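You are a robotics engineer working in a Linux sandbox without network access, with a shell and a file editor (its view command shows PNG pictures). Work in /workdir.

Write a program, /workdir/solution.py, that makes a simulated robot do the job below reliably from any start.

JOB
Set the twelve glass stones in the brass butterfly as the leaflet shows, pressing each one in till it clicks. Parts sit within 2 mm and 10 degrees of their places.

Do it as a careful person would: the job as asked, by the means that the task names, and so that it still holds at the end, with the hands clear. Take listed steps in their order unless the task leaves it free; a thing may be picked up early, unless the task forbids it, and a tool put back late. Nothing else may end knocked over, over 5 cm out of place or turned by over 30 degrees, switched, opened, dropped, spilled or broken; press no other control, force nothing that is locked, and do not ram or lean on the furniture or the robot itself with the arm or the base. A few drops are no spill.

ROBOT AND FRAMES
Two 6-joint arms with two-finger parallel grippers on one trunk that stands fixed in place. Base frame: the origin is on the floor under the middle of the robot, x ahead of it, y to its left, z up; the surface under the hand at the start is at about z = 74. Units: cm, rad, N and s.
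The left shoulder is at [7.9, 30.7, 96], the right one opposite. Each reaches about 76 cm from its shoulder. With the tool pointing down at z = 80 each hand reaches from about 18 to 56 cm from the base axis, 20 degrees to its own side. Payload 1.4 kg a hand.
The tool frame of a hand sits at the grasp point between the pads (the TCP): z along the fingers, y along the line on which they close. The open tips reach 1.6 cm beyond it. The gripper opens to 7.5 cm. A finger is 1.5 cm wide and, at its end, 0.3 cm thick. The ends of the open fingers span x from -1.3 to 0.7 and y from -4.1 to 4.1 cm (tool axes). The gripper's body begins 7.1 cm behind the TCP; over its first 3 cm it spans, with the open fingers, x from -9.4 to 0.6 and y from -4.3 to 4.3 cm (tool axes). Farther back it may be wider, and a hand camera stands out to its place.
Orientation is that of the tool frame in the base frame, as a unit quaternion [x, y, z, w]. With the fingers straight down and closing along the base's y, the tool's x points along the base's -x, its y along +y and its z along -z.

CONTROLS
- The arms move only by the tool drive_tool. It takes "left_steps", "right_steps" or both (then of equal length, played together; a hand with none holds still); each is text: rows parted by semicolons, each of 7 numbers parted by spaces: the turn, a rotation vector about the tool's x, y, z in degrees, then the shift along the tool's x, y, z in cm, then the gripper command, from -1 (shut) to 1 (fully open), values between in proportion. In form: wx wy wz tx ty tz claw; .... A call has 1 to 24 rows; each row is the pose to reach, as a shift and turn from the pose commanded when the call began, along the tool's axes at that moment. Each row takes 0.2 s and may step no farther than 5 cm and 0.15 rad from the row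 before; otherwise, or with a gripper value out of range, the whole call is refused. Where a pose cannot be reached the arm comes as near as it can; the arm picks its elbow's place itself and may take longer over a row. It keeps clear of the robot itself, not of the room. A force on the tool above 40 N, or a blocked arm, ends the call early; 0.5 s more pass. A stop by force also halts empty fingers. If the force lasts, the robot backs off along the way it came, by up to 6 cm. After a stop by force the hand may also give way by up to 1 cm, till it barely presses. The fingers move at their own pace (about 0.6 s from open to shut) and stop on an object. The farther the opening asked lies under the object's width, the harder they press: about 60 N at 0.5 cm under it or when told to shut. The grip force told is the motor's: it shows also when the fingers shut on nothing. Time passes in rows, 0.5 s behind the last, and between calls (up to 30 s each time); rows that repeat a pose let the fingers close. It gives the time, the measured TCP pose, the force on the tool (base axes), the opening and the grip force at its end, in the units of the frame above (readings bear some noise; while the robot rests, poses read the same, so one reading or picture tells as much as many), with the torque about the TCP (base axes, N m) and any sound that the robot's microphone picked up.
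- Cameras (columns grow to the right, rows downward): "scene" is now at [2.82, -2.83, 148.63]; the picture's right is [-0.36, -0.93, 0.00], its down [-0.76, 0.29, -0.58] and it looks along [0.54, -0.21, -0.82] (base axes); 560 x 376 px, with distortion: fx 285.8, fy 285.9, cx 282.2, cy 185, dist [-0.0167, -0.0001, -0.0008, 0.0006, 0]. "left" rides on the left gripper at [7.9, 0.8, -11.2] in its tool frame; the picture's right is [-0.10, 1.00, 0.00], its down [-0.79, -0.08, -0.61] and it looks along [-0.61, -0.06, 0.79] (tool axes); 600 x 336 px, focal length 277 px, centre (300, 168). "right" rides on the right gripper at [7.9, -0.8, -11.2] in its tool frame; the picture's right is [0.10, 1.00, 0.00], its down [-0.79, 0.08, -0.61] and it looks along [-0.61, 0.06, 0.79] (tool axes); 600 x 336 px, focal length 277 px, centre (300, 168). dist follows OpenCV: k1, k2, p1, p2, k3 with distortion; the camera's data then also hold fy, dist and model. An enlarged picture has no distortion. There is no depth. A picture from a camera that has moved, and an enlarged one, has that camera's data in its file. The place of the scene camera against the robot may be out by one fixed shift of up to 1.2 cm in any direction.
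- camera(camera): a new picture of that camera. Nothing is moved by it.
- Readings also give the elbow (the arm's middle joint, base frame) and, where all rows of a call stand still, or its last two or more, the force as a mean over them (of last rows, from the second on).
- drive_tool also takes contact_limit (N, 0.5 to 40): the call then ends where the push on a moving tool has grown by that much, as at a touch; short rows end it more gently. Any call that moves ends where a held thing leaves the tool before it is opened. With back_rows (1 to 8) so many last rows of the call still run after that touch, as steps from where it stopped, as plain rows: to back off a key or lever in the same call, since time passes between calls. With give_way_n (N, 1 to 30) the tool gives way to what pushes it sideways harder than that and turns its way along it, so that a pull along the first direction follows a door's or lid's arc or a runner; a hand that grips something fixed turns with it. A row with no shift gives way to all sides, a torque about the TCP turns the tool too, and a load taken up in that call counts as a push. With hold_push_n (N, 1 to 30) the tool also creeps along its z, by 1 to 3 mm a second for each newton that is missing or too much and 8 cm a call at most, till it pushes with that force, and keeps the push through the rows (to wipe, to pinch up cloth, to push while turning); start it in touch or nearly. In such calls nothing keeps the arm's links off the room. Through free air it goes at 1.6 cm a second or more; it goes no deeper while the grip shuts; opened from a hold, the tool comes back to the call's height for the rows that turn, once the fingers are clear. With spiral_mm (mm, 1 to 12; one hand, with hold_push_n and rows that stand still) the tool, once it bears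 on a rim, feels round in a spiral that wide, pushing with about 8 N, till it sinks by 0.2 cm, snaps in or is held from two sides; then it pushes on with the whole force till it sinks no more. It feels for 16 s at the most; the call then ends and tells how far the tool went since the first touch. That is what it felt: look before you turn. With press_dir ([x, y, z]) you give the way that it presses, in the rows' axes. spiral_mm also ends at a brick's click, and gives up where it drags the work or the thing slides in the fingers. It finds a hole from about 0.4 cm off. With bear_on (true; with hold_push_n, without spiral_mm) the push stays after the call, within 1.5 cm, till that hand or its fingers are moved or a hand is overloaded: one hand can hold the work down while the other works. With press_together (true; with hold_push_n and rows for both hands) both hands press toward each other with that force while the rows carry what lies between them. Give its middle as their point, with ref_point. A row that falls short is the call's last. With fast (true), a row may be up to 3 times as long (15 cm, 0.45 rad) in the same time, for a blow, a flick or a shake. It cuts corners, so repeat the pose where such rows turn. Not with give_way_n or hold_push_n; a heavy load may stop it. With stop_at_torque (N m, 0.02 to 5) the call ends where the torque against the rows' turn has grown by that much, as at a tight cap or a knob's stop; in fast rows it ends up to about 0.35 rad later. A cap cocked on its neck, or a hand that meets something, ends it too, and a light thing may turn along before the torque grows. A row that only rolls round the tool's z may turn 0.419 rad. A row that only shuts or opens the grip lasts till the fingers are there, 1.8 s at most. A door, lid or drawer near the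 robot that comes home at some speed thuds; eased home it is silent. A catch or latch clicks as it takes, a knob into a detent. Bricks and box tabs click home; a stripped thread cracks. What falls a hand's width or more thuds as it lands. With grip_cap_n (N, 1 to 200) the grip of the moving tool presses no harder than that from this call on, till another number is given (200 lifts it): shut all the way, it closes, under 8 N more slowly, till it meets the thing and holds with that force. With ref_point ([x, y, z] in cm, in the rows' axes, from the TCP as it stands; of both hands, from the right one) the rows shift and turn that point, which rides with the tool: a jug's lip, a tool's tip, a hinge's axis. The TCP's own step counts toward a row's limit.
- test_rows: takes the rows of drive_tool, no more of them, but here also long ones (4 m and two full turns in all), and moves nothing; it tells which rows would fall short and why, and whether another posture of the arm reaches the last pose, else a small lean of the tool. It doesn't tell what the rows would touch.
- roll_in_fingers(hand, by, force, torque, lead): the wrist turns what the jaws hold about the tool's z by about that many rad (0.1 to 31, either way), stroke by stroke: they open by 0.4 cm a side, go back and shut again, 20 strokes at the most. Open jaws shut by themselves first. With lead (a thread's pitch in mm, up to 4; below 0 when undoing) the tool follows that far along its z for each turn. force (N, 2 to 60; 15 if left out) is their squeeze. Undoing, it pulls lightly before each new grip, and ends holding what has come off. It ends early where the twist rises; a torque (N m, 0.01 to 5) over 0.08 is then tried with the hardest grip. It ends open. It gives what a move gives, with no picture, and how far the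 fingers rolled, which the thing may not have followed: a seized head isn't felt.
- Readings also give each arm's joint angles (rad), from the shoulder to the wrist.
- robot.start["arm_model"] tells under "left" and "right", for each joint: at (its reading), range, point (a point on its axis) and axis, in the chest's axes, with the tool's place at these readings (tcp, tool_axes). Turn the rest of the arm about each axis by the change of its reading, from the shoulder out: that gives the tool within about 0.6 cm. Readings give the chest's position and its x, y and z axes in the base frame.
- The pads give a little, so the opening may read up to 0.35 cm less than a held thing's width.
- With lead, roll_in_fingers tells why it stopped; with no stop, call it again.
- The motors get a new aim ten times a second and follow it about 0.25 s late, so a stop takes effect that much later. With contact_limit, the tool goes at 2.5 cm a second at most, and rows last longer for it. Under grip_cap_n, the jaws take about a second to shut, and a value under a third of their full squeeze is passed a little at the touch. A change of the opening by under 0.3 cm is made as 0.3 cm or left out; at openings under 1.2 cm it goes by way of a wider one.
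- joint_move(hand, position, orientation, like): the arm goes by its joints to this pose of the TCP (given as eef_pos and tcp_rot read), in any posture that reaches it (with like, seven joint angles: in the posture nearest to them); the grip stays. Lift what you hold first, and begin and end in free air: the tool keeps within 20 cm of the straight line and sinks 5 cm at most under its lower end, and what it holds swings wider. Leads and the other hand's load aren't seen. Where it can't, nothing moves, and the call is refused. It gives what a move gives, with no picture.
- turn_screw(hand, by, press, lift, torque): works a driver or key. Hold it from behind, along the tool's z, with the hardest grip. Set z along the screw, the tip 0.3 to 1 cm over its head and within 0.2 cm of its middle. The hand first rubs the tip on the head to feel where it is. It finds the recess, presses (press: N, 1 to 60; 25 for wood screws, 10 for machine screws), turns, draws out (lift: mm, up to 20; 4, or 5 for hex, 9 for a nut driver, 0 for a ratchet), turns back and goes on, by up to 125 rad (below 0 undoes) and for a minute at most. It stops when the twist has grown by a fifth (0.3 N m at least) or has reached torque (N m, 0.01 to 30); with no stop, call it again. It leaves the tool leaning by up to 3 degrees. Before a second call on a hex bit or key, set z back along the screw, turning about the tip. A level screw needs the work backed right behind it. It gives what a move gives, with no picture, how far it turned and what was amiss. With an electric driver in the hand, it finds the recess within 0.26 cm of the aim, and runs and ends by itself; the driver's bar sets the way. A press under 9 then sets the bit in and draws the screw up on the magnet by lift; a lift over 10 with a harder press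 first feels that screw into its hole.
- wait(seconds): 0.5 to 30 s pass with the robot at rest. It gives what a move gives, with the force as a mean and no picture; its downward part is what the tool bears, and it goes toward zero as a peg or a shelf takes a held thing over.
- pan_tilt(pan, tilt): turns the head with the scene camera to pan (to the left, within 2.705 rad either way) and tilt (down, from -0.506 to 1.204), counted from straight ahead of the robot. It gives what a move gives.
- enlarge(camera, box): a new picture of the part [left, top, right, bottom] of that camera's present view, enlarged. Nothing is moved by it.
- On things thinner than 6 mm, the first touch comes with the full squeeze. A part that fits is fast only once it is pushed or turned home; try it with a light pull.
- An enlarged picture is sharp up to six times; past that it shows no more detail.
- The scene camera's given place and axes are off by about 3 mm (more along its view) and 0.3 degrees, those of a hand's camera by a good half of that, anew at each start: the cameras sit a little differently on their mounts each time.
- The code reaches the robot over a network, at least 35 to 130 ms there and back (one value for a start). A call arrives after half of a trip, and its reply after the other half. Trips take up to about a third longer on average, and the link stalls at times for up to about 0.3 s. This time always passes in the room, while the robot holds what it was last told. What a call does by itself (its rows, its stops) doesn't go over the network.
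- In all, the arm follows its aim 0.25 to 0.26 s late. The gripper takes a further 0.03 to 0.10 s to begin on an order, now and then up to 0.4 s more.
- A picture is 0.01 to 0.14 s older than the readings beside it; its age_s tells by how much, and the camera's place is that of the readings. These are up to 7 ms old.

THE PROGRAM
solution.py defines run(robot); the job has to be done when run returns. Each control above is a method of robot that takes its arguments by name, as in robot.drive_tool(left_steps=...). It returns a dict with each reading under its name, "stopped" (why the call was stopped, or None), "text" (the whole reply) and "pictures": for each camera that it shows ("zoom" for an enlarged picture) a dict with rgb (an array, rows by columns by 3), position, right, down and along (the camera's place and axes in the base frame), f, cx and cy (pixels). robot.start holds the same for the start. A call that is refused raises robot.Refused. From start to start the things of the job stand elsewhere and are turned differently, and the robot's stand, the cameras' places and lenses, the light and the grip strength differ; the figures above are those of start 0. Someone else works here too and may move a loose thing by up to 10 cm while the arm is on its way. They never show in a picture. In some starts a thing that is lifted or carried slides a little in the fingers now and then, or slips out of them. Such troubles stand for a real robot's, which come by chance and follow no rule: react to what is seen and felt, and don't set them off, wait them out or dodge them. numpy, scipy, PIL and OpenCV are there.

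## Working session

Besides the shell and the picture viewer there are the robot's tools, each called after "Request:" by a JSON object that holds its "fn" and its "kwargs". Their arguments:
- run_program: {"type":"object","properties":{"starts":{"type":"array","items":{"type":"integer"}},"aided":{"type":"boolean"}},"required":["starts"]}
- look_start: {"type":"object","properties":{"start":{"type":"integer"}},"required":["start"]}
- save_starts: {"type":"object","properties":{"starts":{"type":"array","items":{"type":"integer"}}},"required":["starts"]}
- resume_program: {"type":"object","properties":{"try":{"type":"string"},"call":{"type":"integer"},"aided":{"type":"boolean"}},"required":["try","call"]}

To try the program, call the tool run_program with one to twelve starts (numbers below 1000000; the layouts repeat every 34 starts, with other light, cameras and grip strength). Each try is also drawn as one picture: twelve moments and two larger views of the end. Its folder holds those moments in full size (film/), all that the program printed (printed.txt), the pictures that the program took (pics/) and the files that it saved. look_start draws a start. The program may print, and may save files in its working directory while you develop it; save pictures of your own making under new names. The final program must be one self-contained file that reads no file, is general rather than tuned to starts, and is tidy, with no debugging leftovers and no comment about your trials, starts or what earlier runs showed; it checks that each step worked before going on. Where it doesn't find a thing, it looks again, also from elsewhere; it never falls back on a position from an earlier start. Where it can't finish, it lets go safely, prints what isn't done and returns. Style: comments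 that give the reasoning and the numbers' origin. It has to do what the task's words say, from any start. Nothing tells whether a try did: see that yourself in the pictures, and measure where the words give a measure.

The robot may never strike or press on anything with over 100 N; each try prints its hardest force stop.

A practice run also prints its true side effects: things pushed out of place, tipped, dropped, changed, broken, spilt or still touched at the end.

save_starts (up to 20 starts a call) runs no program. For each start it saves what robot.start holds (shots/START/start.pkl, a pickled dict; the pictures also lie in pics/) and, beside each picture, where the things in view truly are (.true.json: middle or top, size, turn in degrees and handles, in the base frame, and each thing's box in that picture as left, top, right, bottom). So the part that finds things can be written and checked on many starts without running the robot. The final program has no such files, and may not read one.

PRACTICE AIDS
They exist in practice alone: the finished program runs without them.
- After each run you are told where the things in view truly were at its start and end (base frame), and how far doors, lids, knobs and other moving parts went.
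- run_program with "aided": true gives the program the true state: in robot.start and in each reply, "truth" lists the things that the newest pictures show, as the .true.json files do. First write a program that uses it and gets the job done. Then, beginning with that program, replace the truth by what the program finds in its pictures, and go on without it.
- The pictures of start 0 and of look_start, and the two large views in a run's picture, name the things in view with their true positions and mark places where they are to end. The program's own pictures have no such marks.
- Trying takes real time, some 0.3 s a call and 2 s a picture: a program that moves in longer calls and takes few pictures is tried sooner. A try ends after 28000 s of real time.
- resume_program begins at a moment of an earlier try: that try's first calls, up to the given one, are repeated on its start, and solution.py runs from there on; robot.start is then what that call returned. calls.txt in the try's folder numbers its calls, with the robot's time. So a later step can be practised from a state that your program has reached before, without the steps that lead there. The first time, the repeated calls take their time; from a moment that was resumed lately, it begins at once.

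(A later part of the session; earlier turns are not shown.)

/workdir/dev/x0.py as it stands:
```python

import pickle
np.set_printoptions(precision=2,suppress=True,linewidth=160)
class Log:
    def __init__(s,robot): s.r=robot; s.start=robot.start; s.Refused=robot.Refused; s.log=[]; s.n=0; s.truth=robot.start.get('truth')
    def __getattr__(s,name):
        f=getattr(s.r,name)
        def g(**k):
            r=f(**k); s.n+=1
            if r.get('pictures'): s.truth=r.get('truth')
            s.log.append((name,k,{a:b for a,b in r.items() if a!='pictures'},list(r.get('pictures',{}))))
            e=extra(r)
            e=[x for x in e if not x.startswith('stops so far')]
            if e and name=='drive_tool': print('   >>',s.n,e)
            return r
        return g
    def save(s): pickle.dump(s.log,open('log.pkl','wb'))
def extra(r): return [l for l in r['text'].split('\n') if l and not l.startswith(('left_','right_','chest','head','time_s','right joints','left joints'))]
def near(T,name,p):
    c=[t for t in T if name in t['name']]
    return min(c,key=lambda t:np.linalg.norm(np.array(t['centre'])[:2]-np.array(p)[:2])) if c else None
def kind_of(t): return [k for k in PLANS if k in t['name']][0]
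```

```bash
cd /workdir; ls; ls src dev runs | head -100; wc -l src/*; cat mk.sh; cat src/00* src/10_shapes.py src/20_views.py
```

```text
dev
mk.sh
mont.py
pics
runs
shots
solution.py
src
start0
v
dev:
S.py
ba1.pkl
body.pkl
cal.pkl
e1.py
e2.py
e3.py
e4.py
e5.py
fake.py
fit_hand.pkl
lib0.py
lines.pkl
mosaic.npy
outline0.npy
poses6.pkl
reach.py
t1.py
t10.py
t11.py
t12.py
t13.py
t14.py
t15.py
t16.py
t17.py
t18.py
t19.py
t2.py
t20.py
t21.py
t22.py
t23.py
t24.py
t25.py
t3.py
t3b.py
t4.py
t5.py
t6.py
t7.py
t8.py
t9.py
util.py
vis0.py
x0.py
x1.py
x2.py
x3.py
x4.py
x5.py
x6.py

runs:
003_start0
004_start28
005_start28
006_start11
007_start11
007_start8
008_start10
008_start15
008_start17
008_start27
008_start29
008_start3
008_start30
008_start5
008_start6
008_start9
009_start18
009_start9
010_start17
010_start5
010_start9
011_start1
011_start20
011_start22
011_start7
012_start0
012_start10
012_start13
012_start16
012_start19
012_start26
012_start27
012_start3
012_start5
012_start6
012_start8
012_start9
013_start4
014_start0
014_start16
014_start26

src:
10_shapes.py
20_views.py
  111 src/10_shapes.py
  199 src/20_views.py
  166 src/30_stones.py
   26 src/35_fingers.py
  153 src/36_chart.py
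  239 src/40_arm.py
  199 src/50_bench.py
  513 src/60_job.py
 1606 total
cd /workdir; cat src/*.py dev/x0.py dev/$1.py > solution.py; python3 -c "import ast;ast.parse(open('solution.py').read())"
import copy
import functools
import itertools

import cv2
import numpy as np
from scipy.interpolate import CubicSpline
from scipy.optimize import least_squares
from scipy.spatial.transform import Rotation

# ---------------------------------------------------------------- geometry (cm, rad)

X, Y, Z = np.eye(3)
DEG = np.pi / 180


def rot(vector):
    return Rotation.from_rotvec(vector).as_matrix()


def rotvec(matrix):
    return Rotation.from_matrix(matrix).as_rotvec()


def norm(v):
    return np.linalg.norm(v, axis=-1)


def unit(v):
    return v / np.maximum(norm(v), 1e-9)[..., None]


def dot(a, b):
    return np.sum(a * b, -1)


def ramp(value, low, high):
    """0 at low, 1 at high, linear between."""
    return np.clip((value - low) / (high - low), 0, 1)


def lifted(points, height):
    """Plane points as space points."""
    return np.c_[points, np.broadcast_to(height, len(points))]


class Pose:
    """A rigid placement; calling it maps points from the thing's frame outward."""

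    def __init__(self, R=np.eye(3), p=(0, 0, 0)):
        self.R, self.p = np.array(R, float), np.array(p, float)

    def __call__(self, points):
        return np.asarray(points) @ self.R.T + self.p

    def __matmul__(self, other):
        return Pose(self.R @ other.R, self(other.p))

    @property
    def inv(self):
        return Pose(self.R.T, -self.p @ self.R)

    def moved(self, shift):
        return Pose(self.R, self.p + shift)

    def turned(self, vector, pivot):
        R = rot(vector)
        return Pose(R @ self.R, R @ (self.p - pivot) + pivot)


def polygon(n, a, b):
    t = 2 * np.pi * np.arange(n) / n
    return np.c_[a * np.cos(t), b * np.sin(t)]


def rectangle(a, b):
    return np.array([[a, -b], [a, b], [-a, b], [-a, -b]])


def side_normals(plan):
    d = unit(np.roll(plan, -1, 0) - plan)
    return np.c_[d[:, 1], -d[:, 0]]


def grown(plan, by):
    n = side_normals(plan)
    m = np.roll(n, 1, 0)
    return plan + by * (n + m) / (1 + dot(n, m))[:, None]


# ---------------------------------------------------------------- the parts

PLANS = {'black': rectangle(.65, 1.7), 'purple': polygon(16, .8, 1.3), 'blue': polygon(16, 1.4, 1.4),
         'pink': rectangle(.9, .9), 'red': polygon(16, .9, .9), 'green': polygon(6, 1.25, 1.25),
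         'white': polygon(16, .7, .7)}
SEATS = {'black': (0, -2.75), 'purple': (0, 2.27), 'blue': (5.22, 3.27), 'pink': (9.34, 6.28),
         'red': (9.34, 2.47), 'green': (4.43, -3.55), 'white': (6.84, -6.67)}
BEZELS = [(kind, np.array([side * x, y, 0])) for kind, (x, y) in SEATS.items()
          for side in ((-1, 1) if x else (1,))]
PLATE, RIM, GAP, WALL = .42, .30, .05, .17
BORDER = np.array([
    (0, -6.42), (.35, -6.03), (.71, -5.07), (.81, -4.85), (1.21, -4.65), (1.47, -4.73), (1.7, -5.02),
    (2.44, -6.31), (3.78, -7.9), (4.72, -8.57), (6.06, -9.04), (7.01, -8.98), (7.88, -8.54),
    (8.71, -7.73), (9.27, -6.24), (9.18, -4.74), (8.5, -3.05), (7.41, -1.86), (6.65, -1.37),
    (6.29, -1.18), (6.08, -1.02), (6.12, -.43), (6.64, -.21), (7.89, .07), (9.3, .46), (10.23, .89),
    (11.35, 2.2), (11.72, 3.46), (11.9, 5.53), (11.65, 7.49), (11.07, 8.5), (10.03, 8.89),
    (8.68, 8.83), (7.08, 8.38), (4.67, 7.11), (2.55, 5.15), (1.84, 4.02), (1.56, 3.65), (1.13, 3.6),
    (.64, 4.58), (.45, 5.46), (.66, 5.87), (.47, 6.58), (0, 6.76)])
VEINS = np.array([[(1.6, 2.65), (4.02, 6.06), (7.64, 7.67)], [(6.86, 3.87), (8.54, 4.36), (11.05, 4.37)],
                  [(1.85, .26), (5.99, .75), (9.85, .86)], [(1.85, -.76), (5.53, -1.55), (8.34, -3.96)],
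                  [(2, -4.35), (3.62, -6.57), (5.66, -8.29)]])


# ---------------------------------------------------------------- pictures and edge fitting

class View:
    """A picture without distortion and the camera that took it."""

    def __init__(self, picture):
        self.rgb = np.asarray(picture['rgb'], np.float32)
        u, _, v = np.linalg.svd(np.stack([picture[k] for k in ('right', 'down', 'along')], 1))
        self.pose = Pose(u @ v, picture['position'])
        self.f = picture['f']
        self.centre = np.array([picture['cx'], picture['cy']]) - .5   # whole numbers at pixel middles
        self.size = np.array(self.rgb.shape[1::-1])
        self.ground = np.percentile(self.rgb[::8, ::8].max(-1), 60)

    def project(self, points):
        local = self.pose.inv(points)
        return self.centre + self.f * local[..., :2] / np.maximum(local[..., 2:], .1)

    def on_level(self, pixel, height):
        """The point at this height that the pixel shows."""
        ray = self.pose.R @ np.r_[(pixel - self.centre) / self.f, 1]
        return self.pose.p + ray * (height - self.pose.p[2]) / min(ray[2], -.05)

    def scale(self, points):
        """Pixels per cm at these points."""
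        return self.f / np.maximum(self.pose.inv(points)[..., 2], 1)

    def holds(self, pixels, margin=3):
        return np.all((pixels > margin) & (pixels < self.size - 1 - margin), -1)

    def sample(self, pixels):
        pixels = pixels.astype(np.float32)
        return cv2.remap(self.rgb, pixels[..., 0], pixels[..., 1], cv2.INTER_LINEAR,
                         borderMode=cv2.BORDER_REPLICATE)


class Scan:
    """Colour profiles across model edges, and the place along each where the edge really is."""

    STEPS = np.arange(-15, 16)

    def __init__(self, view, pose, points, tangents, towards, reach):
        self.view, self.points = view, points
        self.pixels = view.project(pose(points))
        along = unit(view.project(pose(points + .01 * tangents)) - self.pixels)
        across = np.c_[-along[:, 1], along[:, 0]]
        way = view.project(pose(points + .01 * towards)) - self.pixels
        self.across = across * np.where(dot(way, across) < 0, -1, 1)[:, None]
        self.scale = view.scale(pose(points))
        self.step = np.maximum(reach * self.scale, 3) / 10
        grid = self.pixels[:, None] + (self.STEPS * self.step[:, None])[..., None] * self.across[:, None]
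        spread = (np.maximum(1, .07 * self.scale)[:, None] * along)[:, None]
        self.colours = sum(view.sample(grid + k * spread) for k in (-1, -.5, 0, .5, 1)) / 5

    @staticmethod
    def rise(values):
        """The step in a profile at each of its 27 inner samples."""
        return (values[:, 4:] + values[:, 3:-1] - values[:, 1:-3] - values[:, :-4]) / 2

    def choose(self, response, merit):
        """Take the peak of response with the most merit (0 to 1); nearer ones are favoured."""
        middle = response[:, 1:-1]
        peak = (middle >= response[:, 2:]) & (middle > response[:, :-2])
        steps = self.STEPS[3:-3]
        j = np.argmax(peak * merit[:, 1:-1] * np.exp(-.5 * (steps / 9) ** 2), 1)
        i = np.arange(len(j))
        a, b, c = response[i, j], response[i, j + 1], response[i, j + 2]
        offset = (steps[j] + peak[i, j] * .5 * (a - c) / np.minimum(a - 2 * b + c, -1e-6)) * self.step
        self.found = self.pixels + offset[:, None] * self.across
        self.weight = merit[i, j + 1] * peak[i, j] * self.view.holds(self.found)
        self.merit, self.sigma = merit, np.maximum(4 * self.step, .7)
        return self

    def misses(self, pose):
        return dot(self.found - self.view.project(pose(self.points)), self.across)

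    def agreement(self, pose):
        return self.weight / (1 + (self.misses(pose) / self.sigma) ** 2)


def align(scans, pose, prior, firmness, pivot):
    """Robust Gauss-Newton steps that lay the model's edges on the found ones.

    firmness is the inverse covariance of the prior: turns, then shifts of the model's point pivot.
    """
    for _ in range(3):
        centre = pose(pivot)
        H = firmness.copy()
        g = firmness @ np.r_[rotvec(prior.R @ pose.R.T), prior(pivot) - centre]
        for scan in scans:
            view, points, miss = scan.view, pose(scan.points), scan.misses(pose)
            local = view.pose.inv(points)
            slope = np.c_[scan.across, -dot(scan.across, local[:, :2]) / local[:, 2]]
            slope = (view.f / local[:, 2:] * slope) @ view.pose.R.T
            J = np.c_[np.cross(points - centre, slope), slope]
            weight = scan.weight / (scan.sigma * (1 + (miss / scan.sigma) ** 2)) ** 2
            H += J.T @ (J * weight[:, None])
            g += J.T @ (weight * miss)
        step = np.linalg.solve(H, g)
        pose = pose.turned(step[:3], centre).moved(step[3:])
    return pose


def firm(turn, shift):
    """A prior from its standard deviations (one or three of each)."""
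    return np.diag(1 / np.r_[np.ones(3) * turn, np.ones(3) * shift] ** 2)


# ---------------------------------------------------------------- seeing the butterfly

def brassness(rgb):
    """About 0.7 on brass, 0.25 on the bead board, 0.1 or less on the table and on stones."""
    low = np.minimum(rgb[..., 0], rgb[..., 1])
    return (low - rgb[..., 2]) / (low + 15)


class Butterfly:
    """The edges of the butterfly in its own frame: outline, engraved lines and bezel walls."""

    OUTLINE, LINE, BEZEL = range(3)

    def __init__(self):
        loop = np.r_[BORDER, BORDER[-2:0:-1] * [-1, 1], BORDER[:1]]
        length = np.r_[0, np.cumsum(norm(np.diff(loop, axis=0)))]
        curve = CubicSpline(length, loop, bc_type='periodic')
        t = np.linspace(0, length[-1], 400, endpoint=False)
        self.outward = unit(curve(t, 1)) @ [[0, -1], [1, 0]]
        self.outline = curve(t) + .26 * self.outward
        lines, across = [curve(t)], [self.outward]
        for vein in np.r_[VEINS, VEINS * [-1, 1]]:
            for a, b in zip(vein, vein[1:]):
                lines.append(np.linspace(a, b, int(norm(b - a) / .25))[1:-1])
                across.append(np.tile(unit(b - a) @ [[0, -1], [1, 0]], (len(lines[-1]), 1)))
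        self.lines, self.across = np.concatenate(lines), np.concatenate(across)
        self.walls = []
        for kind, seat in BEZELS:
            inner = grown(PLANS[kind], GAP) + seat[:2]
            count = -(-24 // len(inner))
            share = ((np.arange(count) + .5) / count)[:, None]
            faces = [(plan[:, None] * (1 - share) + np.roll(plan, -1, 0)[:, None] * share).reshape(-1, 2)
                     for plan in (inner, grown(inner, WALL))]
            self.walls.append((inner, *faces, np.repeat(side_normals(inner), count, 0)))

    def edges(self, eye, fine):
        """Points, plane normals, ways to the brighter side and sorts of the edges seen from eye."""
        parts = []

        def add(sort, points, height, normals, towards, keep=slice(None)):
            parts.append([a[keep] for a in (lifted(points, height), normals, towards,
                                            np.full(len(points), sort))])

        # The plate's edge is rounded: its silhouette lies low on the near side, high on the far.
        near = dot(unit(eye[:2] - self.outline), self.outward)
        add(self.OUTLINE, self.outline, -.17 - .1 * near, self.outward, lifted(-self.outward, 0))
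        if fine:
            add(self.LINE, self.lines, 0, self.across, lifted(self.across, 0))
            for plan, inner, outer, normals in self.walls:
                # A wall shows as a dark band: its outer face on the near side, its inner on the far.
                near = dot(eye[:2] - outer, normals) > 0
                foot = np.where(near[:, None], outer, inner)
                over = foot + (eye[:2] - foot) * RIM / eye[2]
                wide = np.abs(dot(over - foot, normals)) > .05
                sides = side_normals(plan)
                clear = near | np.all(over @ sides.T < dot(sides, plan) - .03, 1)
                up = np.tile(Z, (len(foot), 1))
                add(self.BEZEL, foot, RIM, normals, up, wide)
                add(self.BEZEL, foot, 0, normals, -up, wide & clear)
        return [np.concatenate(a) for a in zip(*parts)]

    def scan(self, view, pose, reach):
        points, normals, towards, sort = self.edges(pose.inv(view.pose.p), reach < .3)
        keep = view.holds(view.project(pose(points)), -reach * 20) & (view.pose.inv(pose(points))[:, 2] > 4)
        if not keep.any():
            return None
        sort = sort[keep, None]
        scan = Scan(view, pose, points[keep], np.cross(Z, lifted(normals[keep], 0)), towards[keep], reach)
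        brass, light = brassness(scan.colours), np.log(scan.colours[..., 0] + 15)
        before, after = brass[:, :-4], brass[:, 4:]
        # The black fingers against brass must not pass for the outline.
        lit = scan.colours[:, :-4].min(-1) > .3 * scan.colours[:, 4:, 1]
        outline = Scan.rise(np.clip(brass, .1, .65)) / .55 * lit * (after > .35)
        sides = np.pad(light, ((0, 0), (2, 2)), 'edge')
        line = 4 * (np.minimum(sides[:, :-8], sides[:, 8:]) - light[:, 2:-2])
        response = np.where(sort == self.LINE, line, 2 * Scan.rise(light))
        merit = ramp(response, .06, .5) * (np.minimum(before, after) > .35)
        response = np.where(sort == self.LINE, -light[:, 2:-2], response)
        scan.sort = sort[:, 0]
        return scan.choose(np.where(sort == self.OUTLINE, outline, response),
                           np.where(sort == self.OUTLINE, ramp(outline, .1, .4) * (.3 if reach < .2 else 1), merit))

    def fit(self, views, pose, reaches, firmness, pivot=np.zeros(3)):
        """The pose that suits the views, searched within ever smaller reaches, and its support."""
        prior, scans = pose, []
        for reach in reaches:
            scans = [s for s in (self.scan(view, pose, reach) for view in views) if s]
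            pose = align(scans, pose, prior, firmness, pivot)
        return pose, sum(s.agreement(pose).sum() for s in scans), scanscat: 'src/00*': No such file or directory
```

```bash
cd /workdir; cat src/30_stones.py src/35_fingers.py src/36_chart.py
```

```text
# ---------------------------------------------------------------- seeing the stones

# Every stone has the same profile, measured in close pictures: (height, share of the full plan).
TALL = 1.4
TIERS = [(0, .88), (.14, 1), (.98, 1), (1.23, .84), (TALL, .56)]
MIDDLE = Z * TALL / 2
# Hue and its spread (degrees), then the saturations between which a pixel comes to count as coloured.
HUES = {'blue': (222, 32, .2, .4), 'purple': (290, 40, .15, .3), 'pink': (343, 26, .18, .3),
        'red': (0, 20, .4, .55), 'green': (120, 55, .18, .33)}


def likeness(kind, rgb, ground):
    """How much each pixel looks like this kind of stone (0 to 1); ground is the surroundings' brightness."""
    hue, strength, value = np.moveaxis(cv2.cvtColor(np.float32(rgb), cv2.COLOR_RGB2HSV), -1, 0)
    if kind == 'black':
        return ramp(value / ground, .7, .45) * ramp(strength, .75, .5)
    if kind == 'white':
        return ramp(strength, .5, .3) * ramp(value / ground, .4, .7)
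    middle, width, pale, strong = HUES[kind]
    return ramp(np.abs((hue - middle + 180) % 360 - 180), width, .6 * width) * ramp(strength, pale, strong)


def contrast(rgb):
    """Colours on a log scale, so that a step counts alike in light and shade; the offset tames the grain."""
    return 1.36 * np.log(rgb + 60)


class Shape:
    """A stone's shape, its origin in the middle of its flat foot, and the ways to find it in a view.

    Glass takes on the look of its surroundings, so the pose comes from the edges between facets.
    """

    def __init__(self, kind):
        self.kind, self.plan = kind, PLANS[kind]
        n = len(self.plan)
        self.period = 2 * np.pi / (2 if kind in ('black', 'purple') else n)
        self.twins = [Pose(rot(Z * turn)) for turn in np.arange(0, 6.28, self.period)]
        self.corners = np.concatenate([lifted(self.plan * size, z) for z, size in TIERS])
        self.radius = norm(self.plan).max()
        # Where the pads can take it: across opposite sides; the oval only across its two axes.
        self.sides = lifted(side_normals(rectangle(1, 1) if kind == 'purple' else self.plan), 0)
        top = len(self.corners) - n
        faces = [list(range(n))[::-1], list(range(top, top + n))]
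        faces += [[t + i, t + (i + 1) % n, t + n + (i + 1) % n, t + n + i]
                  for t in range(0, top, n) for i in range(n)]
        a, b, c = self.corners[[f[:3] for f in faces]].transpose(1, 0, 2)
        self.normals = unit(np.cross(b - a, c - a))
        self.levels = dot(self.normals, a)
        edges = {}
        for k, face in enumerate(faces):
            for ends in zip(face, face[1:] + face[:1]):
                edges.setdefault(tuple(sorted(ends)), []).append(k)
        self.ends, self.faces = self.corners[list(edges)], np.array(list(edges.values()))
        span = self.ends[:, 1] - self.ends[:, 0]
        counts = np.maximum(np.round(norm(span) / .28), 1).astype(int)
        self.edge = np.repeat(np.arange(len(span)), counts)
        share = np.concatenate([(np.arange(k) + .5) / k for k in counts])
        self.points = self.ends[self.edge, 0] + share[:, None] * span[self.edge]
        self.tangents = unit(span)[self.edge]

    def width(self, direction):
        return np.ptp(self.corners @ direction)

    def facing(self, eye):
        """For each edge, how many of its two faces look at eye: 1 on the silhouette, 2 inside it."""
        return (self.normals @ eye > self.levels)[self.faces].sum(1)

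    def scan(self, view, pose, reach, shown):
        seen = self.facing(pose.inv(view.pose.p))[self.edge]
        keep = (seen == 1 if reach > .2 else seen > 0) & shown   # from afar, inner edges only mislead
        outward = self.normals[self.faces[self.edge[keep]]].sum(1)
        scan = Scan(view, pose, self.points[keep], self.tangents[keep], outward, reach)
        scan.silhouette = seen[keep] == 1
        step = norm(Scan.rise(contrast(scan.colours)))
        like = likeness(self.kind, scan.colours, view.ground)
        inside = np.maximum.accumulate(like[:, ::-1], 1)[:, ::-1]
        bounds = .5 + .5 * inside[:, :-4] - .4 * like[:, 4:] * (self.kind != 'white')
        return scan.choose(step, ramp(step, .02, .2) ** .5 * np.where(scan.silhouette[:, None], bounds, .6))

    def fit(self, view, pose, reaches, firmness, shown=True):
        """The pose near this one that suits the view, and a score: about 1 if true, under 0.4 by chance.

        The score is the edge strength right on the model's edges less that beside them.
        """
        prior = pose
        for reach in reaches:
            pose = align([self.scan(view, pose, reach, shown)], pose, prior, firmness, MIDDLE)
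        scan = self.scan(view, pose, .12, shown)
        merit = np.maximum(scan.merit[:, 1:-1], .8 * np.maximum(scan.merit[:, 2:], scan.merit[:, :-2]))
        gain = merit[:, 12] - merit[:, np.r_[4:9, 16:21]].mean(1)
        return pose, np.sum(gain * view.holds(scan.pixels)) / max(scan.silhouette.sum(), 8)

    def attitudes(self):
        """Orientations by their tilt, close enough together for a fit to do the rest."""
        turns = np.linspace(0, self.period, round(self.period / (11 * DEG)), endpoint=False)
        for tilt, count in ((0, 1), (16, 6), (32, 10), (50, 12), (70, 14), (90, 20), (135, 8), (180, 1)):
            yield [rot(Z * heading) @ rot(Y * tilt * DEG) @ rot(Z * turn)
                   for heading in np.linspace(0, 2 * np.pi, count, endpoint=False) for turn in turns]

    def template(self, view, pose, zoom):
        """The stone as edge directions and area, drawn round its middle with zoom times the view's scale."""
        half = int((self.radius + .8) * view.scale(pose(MIDDLE)) * zoom)
        image = np.zeros((2 * half + 1, 2 * half + 1, 3), np.float32)
        ends = (view.project(pose(self.ends)) - view.project(pose(MIDDLE))) * zoom + half
        seen = self.facing(pose.inv(view.pose.p))
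        d = ends[:, 1] - ends[:, 0]
        angle = 2 * np.arctan2(d[:, 0], -d[:, 1])
        for sort, weight in ((2, .25), (1, 1)):
            for (a, b), t in zip(np.int32(ends[seen == sort] * 16), angle[seen == sort]):
                cv2.line(image, a, b, (weight * np.cos(t), weight * np.sin(t), 0), 1, cv2.LINE_8, 4)
        area = np.zeros(image.shape[:2], np.float32)
        cv2.fillConvexPoly(area, cv2.convexHull(np.int32(ends.reshape(-1, 2) * 16)), 1, cv2.LINE_8, 4)
        ring = cv2.dilate(area, np.ones((5, 5))) - area
        image[..., :2] /= norm(d[seen == 1]).sum()
        image[..., 2] = (area / area.sum() - ring / ring.sum()) * (.3 if self.kind == 'white' else 1)
        return image

    def evidence(self, rgb):
        """What templates are matched with: the direction (doubled) of colour edges, and the likeness."""
        smooth = cv2.GaussianBlur(contrast(rgb), (0, 0), .8)
        gx, gy = (cv2.Sobel(smooth, -1, *axes) / 8 for axes in ((1, 0), (0, 1)))
        power = dot(gx, gx) + dot(gy, gy) + .03 ** 2
        return np.dstack([(dot(gx, gx) - dot(gy, gy)) / power, 2 * dot(gx, gy) / power,
                          likeness(self.kind, rgb, np.percentile(rgb.max(-1), 60))]).astype(np.float32)

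    def guesses(self, view, near, within, fineness):
        """The three best template matches of each tilt, at fineness pixels a cm."""
        pixel, zoom = view.project(near), fineness / view.scale(near)
        side = 2 * int((within + self.radius + .85) * fineness) + 3
        warp = np.c_[np.eye(2) * zoom, side // 2 - pixel * zoom]
        evidence = self.evidence(cv2.warpAffine(cv2.GaussianBlur(view.rgb, (0, 0), .35 / zoom), warp,
                                                (side, side), borderMode=cv2.BORDER_REPLICATE))
        for attitudes in self.attitudes():
            matches = []
            for R in attitudes:
                template = self.template(view, Pose(R, near - R @ MIDDLE), zoom)
                match = cv2.matchTemplate(evidence, template, cv2.TM_CCORR)
                _, best, _, place = cv2.minMaxLoc(match)
                middle = view.on_level(pixel + (np.array(place) - len(match) // 2) / zoom, near[2])
                matches.append((best, Pose(R, middle - R @ MIDDLE)))
            yield from (pose for _, pose in sorted(matches, key=lambda match: -match[0])[:3])

    def find(self, view, near, within):
        """The pose and score of a stone whose middle is within so many cm of near, however it lies.

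        Reflections make many false fits, so the best ones are shaken and turned over to see if they hold.
        """
        def rank(fit):
            return -fit[1] - .03 * (fit[0].R[2, 2] > .995)

        fits, chance, loose = [], np.random.default_rng(0), firm(.15, [1, 1, .5])
        for fineness in (12, 20):
            for pose in self.guesses(view, near, within, fineness):
                fits += [self.fit(view, pose, reaches, loose) for reaches in ((.3, .21, .15, .1, .07), (.15, .1, .07))]
            for i in range(40):
                pose = sorted(fits, key=rank)[chance.integers(1 + (40 - i) // 5)][0]
                if i % 5 == 4:
                    pose = pose @ Pose(rot(np.pi * (X, Y)[i % 2]), TALL * Z)
                pose = pose.turned(chance.normal(0, .1, 3), pose(MIDDLE))
                pose = pose.moved(view.pose.R @ chance.normal(0, [.07, .07, .5]))
                fits.append(self.fit(view, pose, (.18, .12, .08, .07), loose))
            near, within = min(fits, key=rank)[0](MIDDLE), .35
        return min(fits, key=rank)


# ---------------------------------------------------------------- seeing the fingers

TIP = np.array([.65, 0, 1.6])   # the corner of the finger's end on the camera's side (tool frame)


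def see_fingers(views, width):
    """The tool's true pose in the frame of these hand views, from the dark outline of the fingertips."""
    points, tangents, outward = [], [], []
    for side in (-1, 1):
        back = np.linspace([TIP[0], width / 2 + .31, 1.2], [TIP[0], width / 2 + .66, -1.1], 12)
        end = np.linspace([TIP[0], width / 2 + .06, 1.39], [TIP[0], width / 2 + .18, 1.39], 6)
        for line, out in ((back, side * Y), (end, Z)):
            points += list(line * [1, side, 1])
            tangents += [unit(line[1] - line[0]) * [1, side, 1]] * len(line)
            outward += [out] * len(line)
    pose = Pose()
    for reach in (.5, .4, .3, .15, .1):
        scans = [Scan(view, pose, *map(np.array, (points, tangents, outward)), reach) for view in views]
        for scan in scans:
            light = scan.colours.mean(-1)
            step = Scan.rise(light)
            scan.choose(step, ramp(step / (light[:, :-4] + 20), .1, .6))
        pose = align(scans, pose, Pose(), firm(.001, .25), TIP)
    return pose


# ---------------------------------------------------------------- seeing the table as a whole

FINE = 6   # cells a cm; the smallest stone is then 8 cells wide
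# The chart covers what the hands can reach on the table before the robot.
CORNER = np.array([12, -58])
CELLS = CORNER + np.stack(np.meshgrid(np.arange(70 * FINE), np.arange(104 * FINE), indexing='ij'), -1) / FINE
BOARD, BOARD_DEPTH = .8, 11.5   # the bead board's thickness, and its flat top from front to back


def disc(radius):
    side = 2 * int(radius * FINE) + 1
    return cv2.getStructuringElement(cv2.MORPH_ELLIPSE, (side, side))


def paint(chart, outline, value):
    cv2.fillPoly(chart, [np.int32((outline[:, 1::-1] - CORNER[::-1]) * FINE * 16)], value, cv2.LINE_8, 4)
    return chart


def read_chart(chart, points):
    index = np.clip(np.int32((points[..., :2] - CORNER) * FINE + .5), 0, np.array(chart.shape[:2]) - 1)
    return chart[index[..., 0], index[..., 1]]


def from_above(views, height):
    """The level at this height, each cell taken from the view that shows it best; black where none does."""
    points = np.dstack([CELLS, np.full(CELLS.shape[:2], height)])
    rgb, best = np.zeros(points.shape, np.float32), np.zeros(points.shape[:2])
    for view in views:
        pixels = view.project(points)
        fineness = view.scale(points) * view.holds(pixels, 5)
        better = fineness > best
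        rgb[better], best[better] = view.sample(pixels)[better], fineness[better]
    return rgb


class Chart:
    """The table from above: masks of its top, the bare part, the bead board and the other things."""

    def __init__(self, views, level, outline):
        self.level = level
        wings = paint(np.zeros(CELLS.shape[:2], np.uint8), outline, 1)
        self.find_surfaces(from_above(views, level + BOARD / 2), wings)
        self.bare = self.table | self.board | cv2.dilate(wings, disc(.5))
        # The table's top runs from its near edge to the back of the chart.
        self.top = paint(np.zeros_like(wings), cv2.convexHull(np.float32(np.r_[CELLS[self.bare > 0], CELLS[-1]]))[:, 0], 1)
        # Whatever is thicker than a stone with its shadow is another thing, and so is all that hangs on it.
        rest = cv2.morphologyEx(cv2.erode(self.top, disc(1)) & ~self.bare, cv2.MORPH_OPEN, disc(.35))
        labels = cv2.connectedComponents(rest)[1]
        self.things = np.uint8(np.isin(labels, labels[cv2.erode(rest, disc(2.2)) > 0]))
        # From outside in, a thing is shadow, then a tray's or box's edge, then as tall as the candles
        # (7.4 cm). Only the leaflets, which reach to the back, stand taller.
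        inside = cv2.distanceTransform(cv2.morphologyEx(self.things, cv2.MORPH_OPEN, disc(2)), cv2.DIST_L2, 5) / FINE
        self.heights = np.float32(np.interp(inside, [.5, .8, 1.4, 1.7], [0, 2, 2, 8]))
        self.heights[(inside > .5) & np.isin(labels, labels[-2 * FINE])] = 30

    def find_surfaces(self, rgb, wings):
        """Table and board are even patches between edges.

        The table is the largest patch that is nearly grey, with others of its colour; paper is brighter,
        and the board is both brighter and yellower.
        """
        smooth = cv2.GaussianBlur(contrast(cv2.medianBlur(rgb, 5)), (0, 0), 1)
        edge = np.sqrt(sum(dot(g, g) for g in (cv2.Sobel(smooth, -1, *axes) / 8 for axes in ((1, 0), (0, 1)))))
        even = cv2.morphologyEx(np.uint8((edge < .03) & (rgb.max(-1) > 70)), cv2.MORPH_OPEN, disc(.5))
        _, labels, stats, _ = cv2.connectedComponentsWithStats(even, connectivity=4)
        patches = [(labels == i, np.median(rgb[labels == i], 0)) for i in np.argsort(-stats[1:, -1]) + 1
                   if stats[i, -1] > 2 * FINE ** 2]
        self.grey = next((colour for _, colour in patches if colour.min() > .75 * colour.max()), np.full(3, 150.))
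        table, scraps, board = np.zeros((3, *even.shape), np.uint8)
        for mask, colour in patches:
            red, green, blue = np.log(colour / self.grey)
            area = mask.sum() / FINE ** 2
            if abs(red - blue) < .08 and abs(green - blue) < .06 and -.3 < green < .1:
                (table if area > 200 else scraps)[mask] = 1
            elif .13 < red - blue < .45 and .08 < green - blue < .3 and red > 0 and area > 150:
                # The robot's own front may hide the board's near part, so it is drawn from its far side.
                a, b = sorted(cv2.boxPoints(cv2.minAreaRect(np.float32(CELLS[mask]))), key=lambda p: p[0])[2:]
                depth = unit(a - b)[::-1] * [1, -1] * np.sign(b[1] - a[1]) * (BOARD_DEPTH - .5)
                paint(board, np.array([a, b, b + depth, a + depth]), 1)
        # Scraps count only where the board or the butterfly can have cut them off.
        table |= scraps & (cv2.dilate(board, disc(6)) | cv2.dilate(wings, disc(2)))
        self.table, self.board = cv2.dilate(table, disc(.35)), cv2.dilate(board, disc(.35))

    def blobs(self, views):
        """Places that stand out like a stone, as (strength from 0 to 1, kind, place), the strongest first."""
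        rgb = from_above(views, self.level + 1) * self.grey.mean() / self.grey
        weight = self.table + np.float32(1e-3)
        ground = cv2.GaussianBlur(np.float32(rgb.min(-1)) * weight, (0, 0), 4 * FINE) / cv2.GaussianBlur(weight, (0, 0), 4 * FINE)
        # A stone has bare ground round it, unlike its picture in the leaflet or a figure on the tray.
        room = cv2.filter2D(np.float32(self.bare), -1, disc(4) / disc(4).sum()) > .25
        trust = np.where(self.things, .5, 1) * room * cv2.dilate(self.top, disc(1))
        found = []
        for kind, plan in PLANS.items():
            like = np.float32(likeness(kind, rgb, self.grey.mean()))
            if kind == 'white':
                like *= ramp(rgb.min(-1) / np.maximum(ground, 1), 1.05, 1.25)
            core, radius = disc(.7 * norm(plan).mean() ** .5), norm(plan).max()
            ring = disc(radius + .7 + 4 / FINE) - np.pad(disc(radius + .7), 4)
            strength = cv2.filter2D(like, -1, core / core.sum()) - 2 * cv2.filter2D(like, -1, ring / ring.sum())
            strength = cv2.GaussianBlur(strength, (0, 0), .25 * FINE)
            peaks = (strength * trust > .2) & (strength == cv2.dilate(strength, disc(1.3)))
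            found += [(value, kind, place) for value, place in zip((strength * trust)[peaks], CELLS[peaks])]
        # One place holds one stone. Pale colours and highlights also look white, so white yields to them.
        kept = []
        for blob in sorted(found, key=lambda blob: -blob[0] * (.5 if blob[1] == 'white' else 1)):
            if all(norm(blob[2] - other[2]) > 1.3 for other in kept):
                kept.append(blob)
        return sorted(kept, key=lambda blob: -blob[0])


def hand_points(closed, opening):
    """Points on the fingers, wherever they are between these widths, and on the rest of the hand."""
    fingers = []
    for back in (0, .4, .8, 1.3, 2, 3, 4.2, 5.6, 7.1):
        for x in np.linspace(TIP[0], -.55 - 1.02 * back, 3 + int(back)):
            fingers += [(x, side * y / 2, TIP[2] - back) for side in (-1, 1)
                        for y in (closed, opening, opening + .6 + .3 * back)]
    return np.array(fingers)


# The gripper's body as the robot's data give it, the wrist behind it, and the camera as a ball of 3 cm.
HAND_BODY = np.array([(x, y, z) for x in np.linspace(-9.4, .6, 5) for y in np.linspace(-4.3, 4.3, 5)
                      for z in (-7.1, -10.1, -14, -19)]
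                     + [np.array([7.9, 0, -11.2]) + 3 * np.array([np.cos(t) * r, y, np.sin(t) * r])
                        for t in np.arange(0, 6.2, np.pi / 6) for y, r in ((-.7, .85), (0, 1), (.7, .85))])


class Relief:
    """Heights over the chart: as they are, and widened for the doubt about where things stand."""

    def __init__(self, heights):
        self.exact, self.near, self.wide = heights, cv2.dilate(heights, disc(.55)), cv2.dilate(heights, disc(1.4))

    def cost(self, pose, fingers):
        """What it costs to have the hand here: nothing with room to spare, infinity if it would touch."""
        fingers, body = pose(fingers), pose(HAND_BODY)
        tight, roomy = ((fingers[:, 2] - read_chart(chart, fingers)).min() for chart in (self.exact, self.near))
        above = (body[:, 2] - read_chart(self.wide, body)).min()
        if tight < .1 or above < .3:
            return np.inf
        return 2 * ramp(roomy, .15, -.1) + ramp(tight, .2, .1) + ramp(above, 1.5, .3)

    def room(self, points):
        return (points[:, 2] - read_chart(self.wide, points)).min()

    def error(self, points):
        """How much too high the points of a resting stone must have been measured."""
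        most, least = ((points[:, 2] - read_chart(chart, points)).min()
                       for chart in (cv2.erode(self.exact, disc(.55)), self.near))
        return np.clip(np.clip(0, least, most), -1, 1)
```

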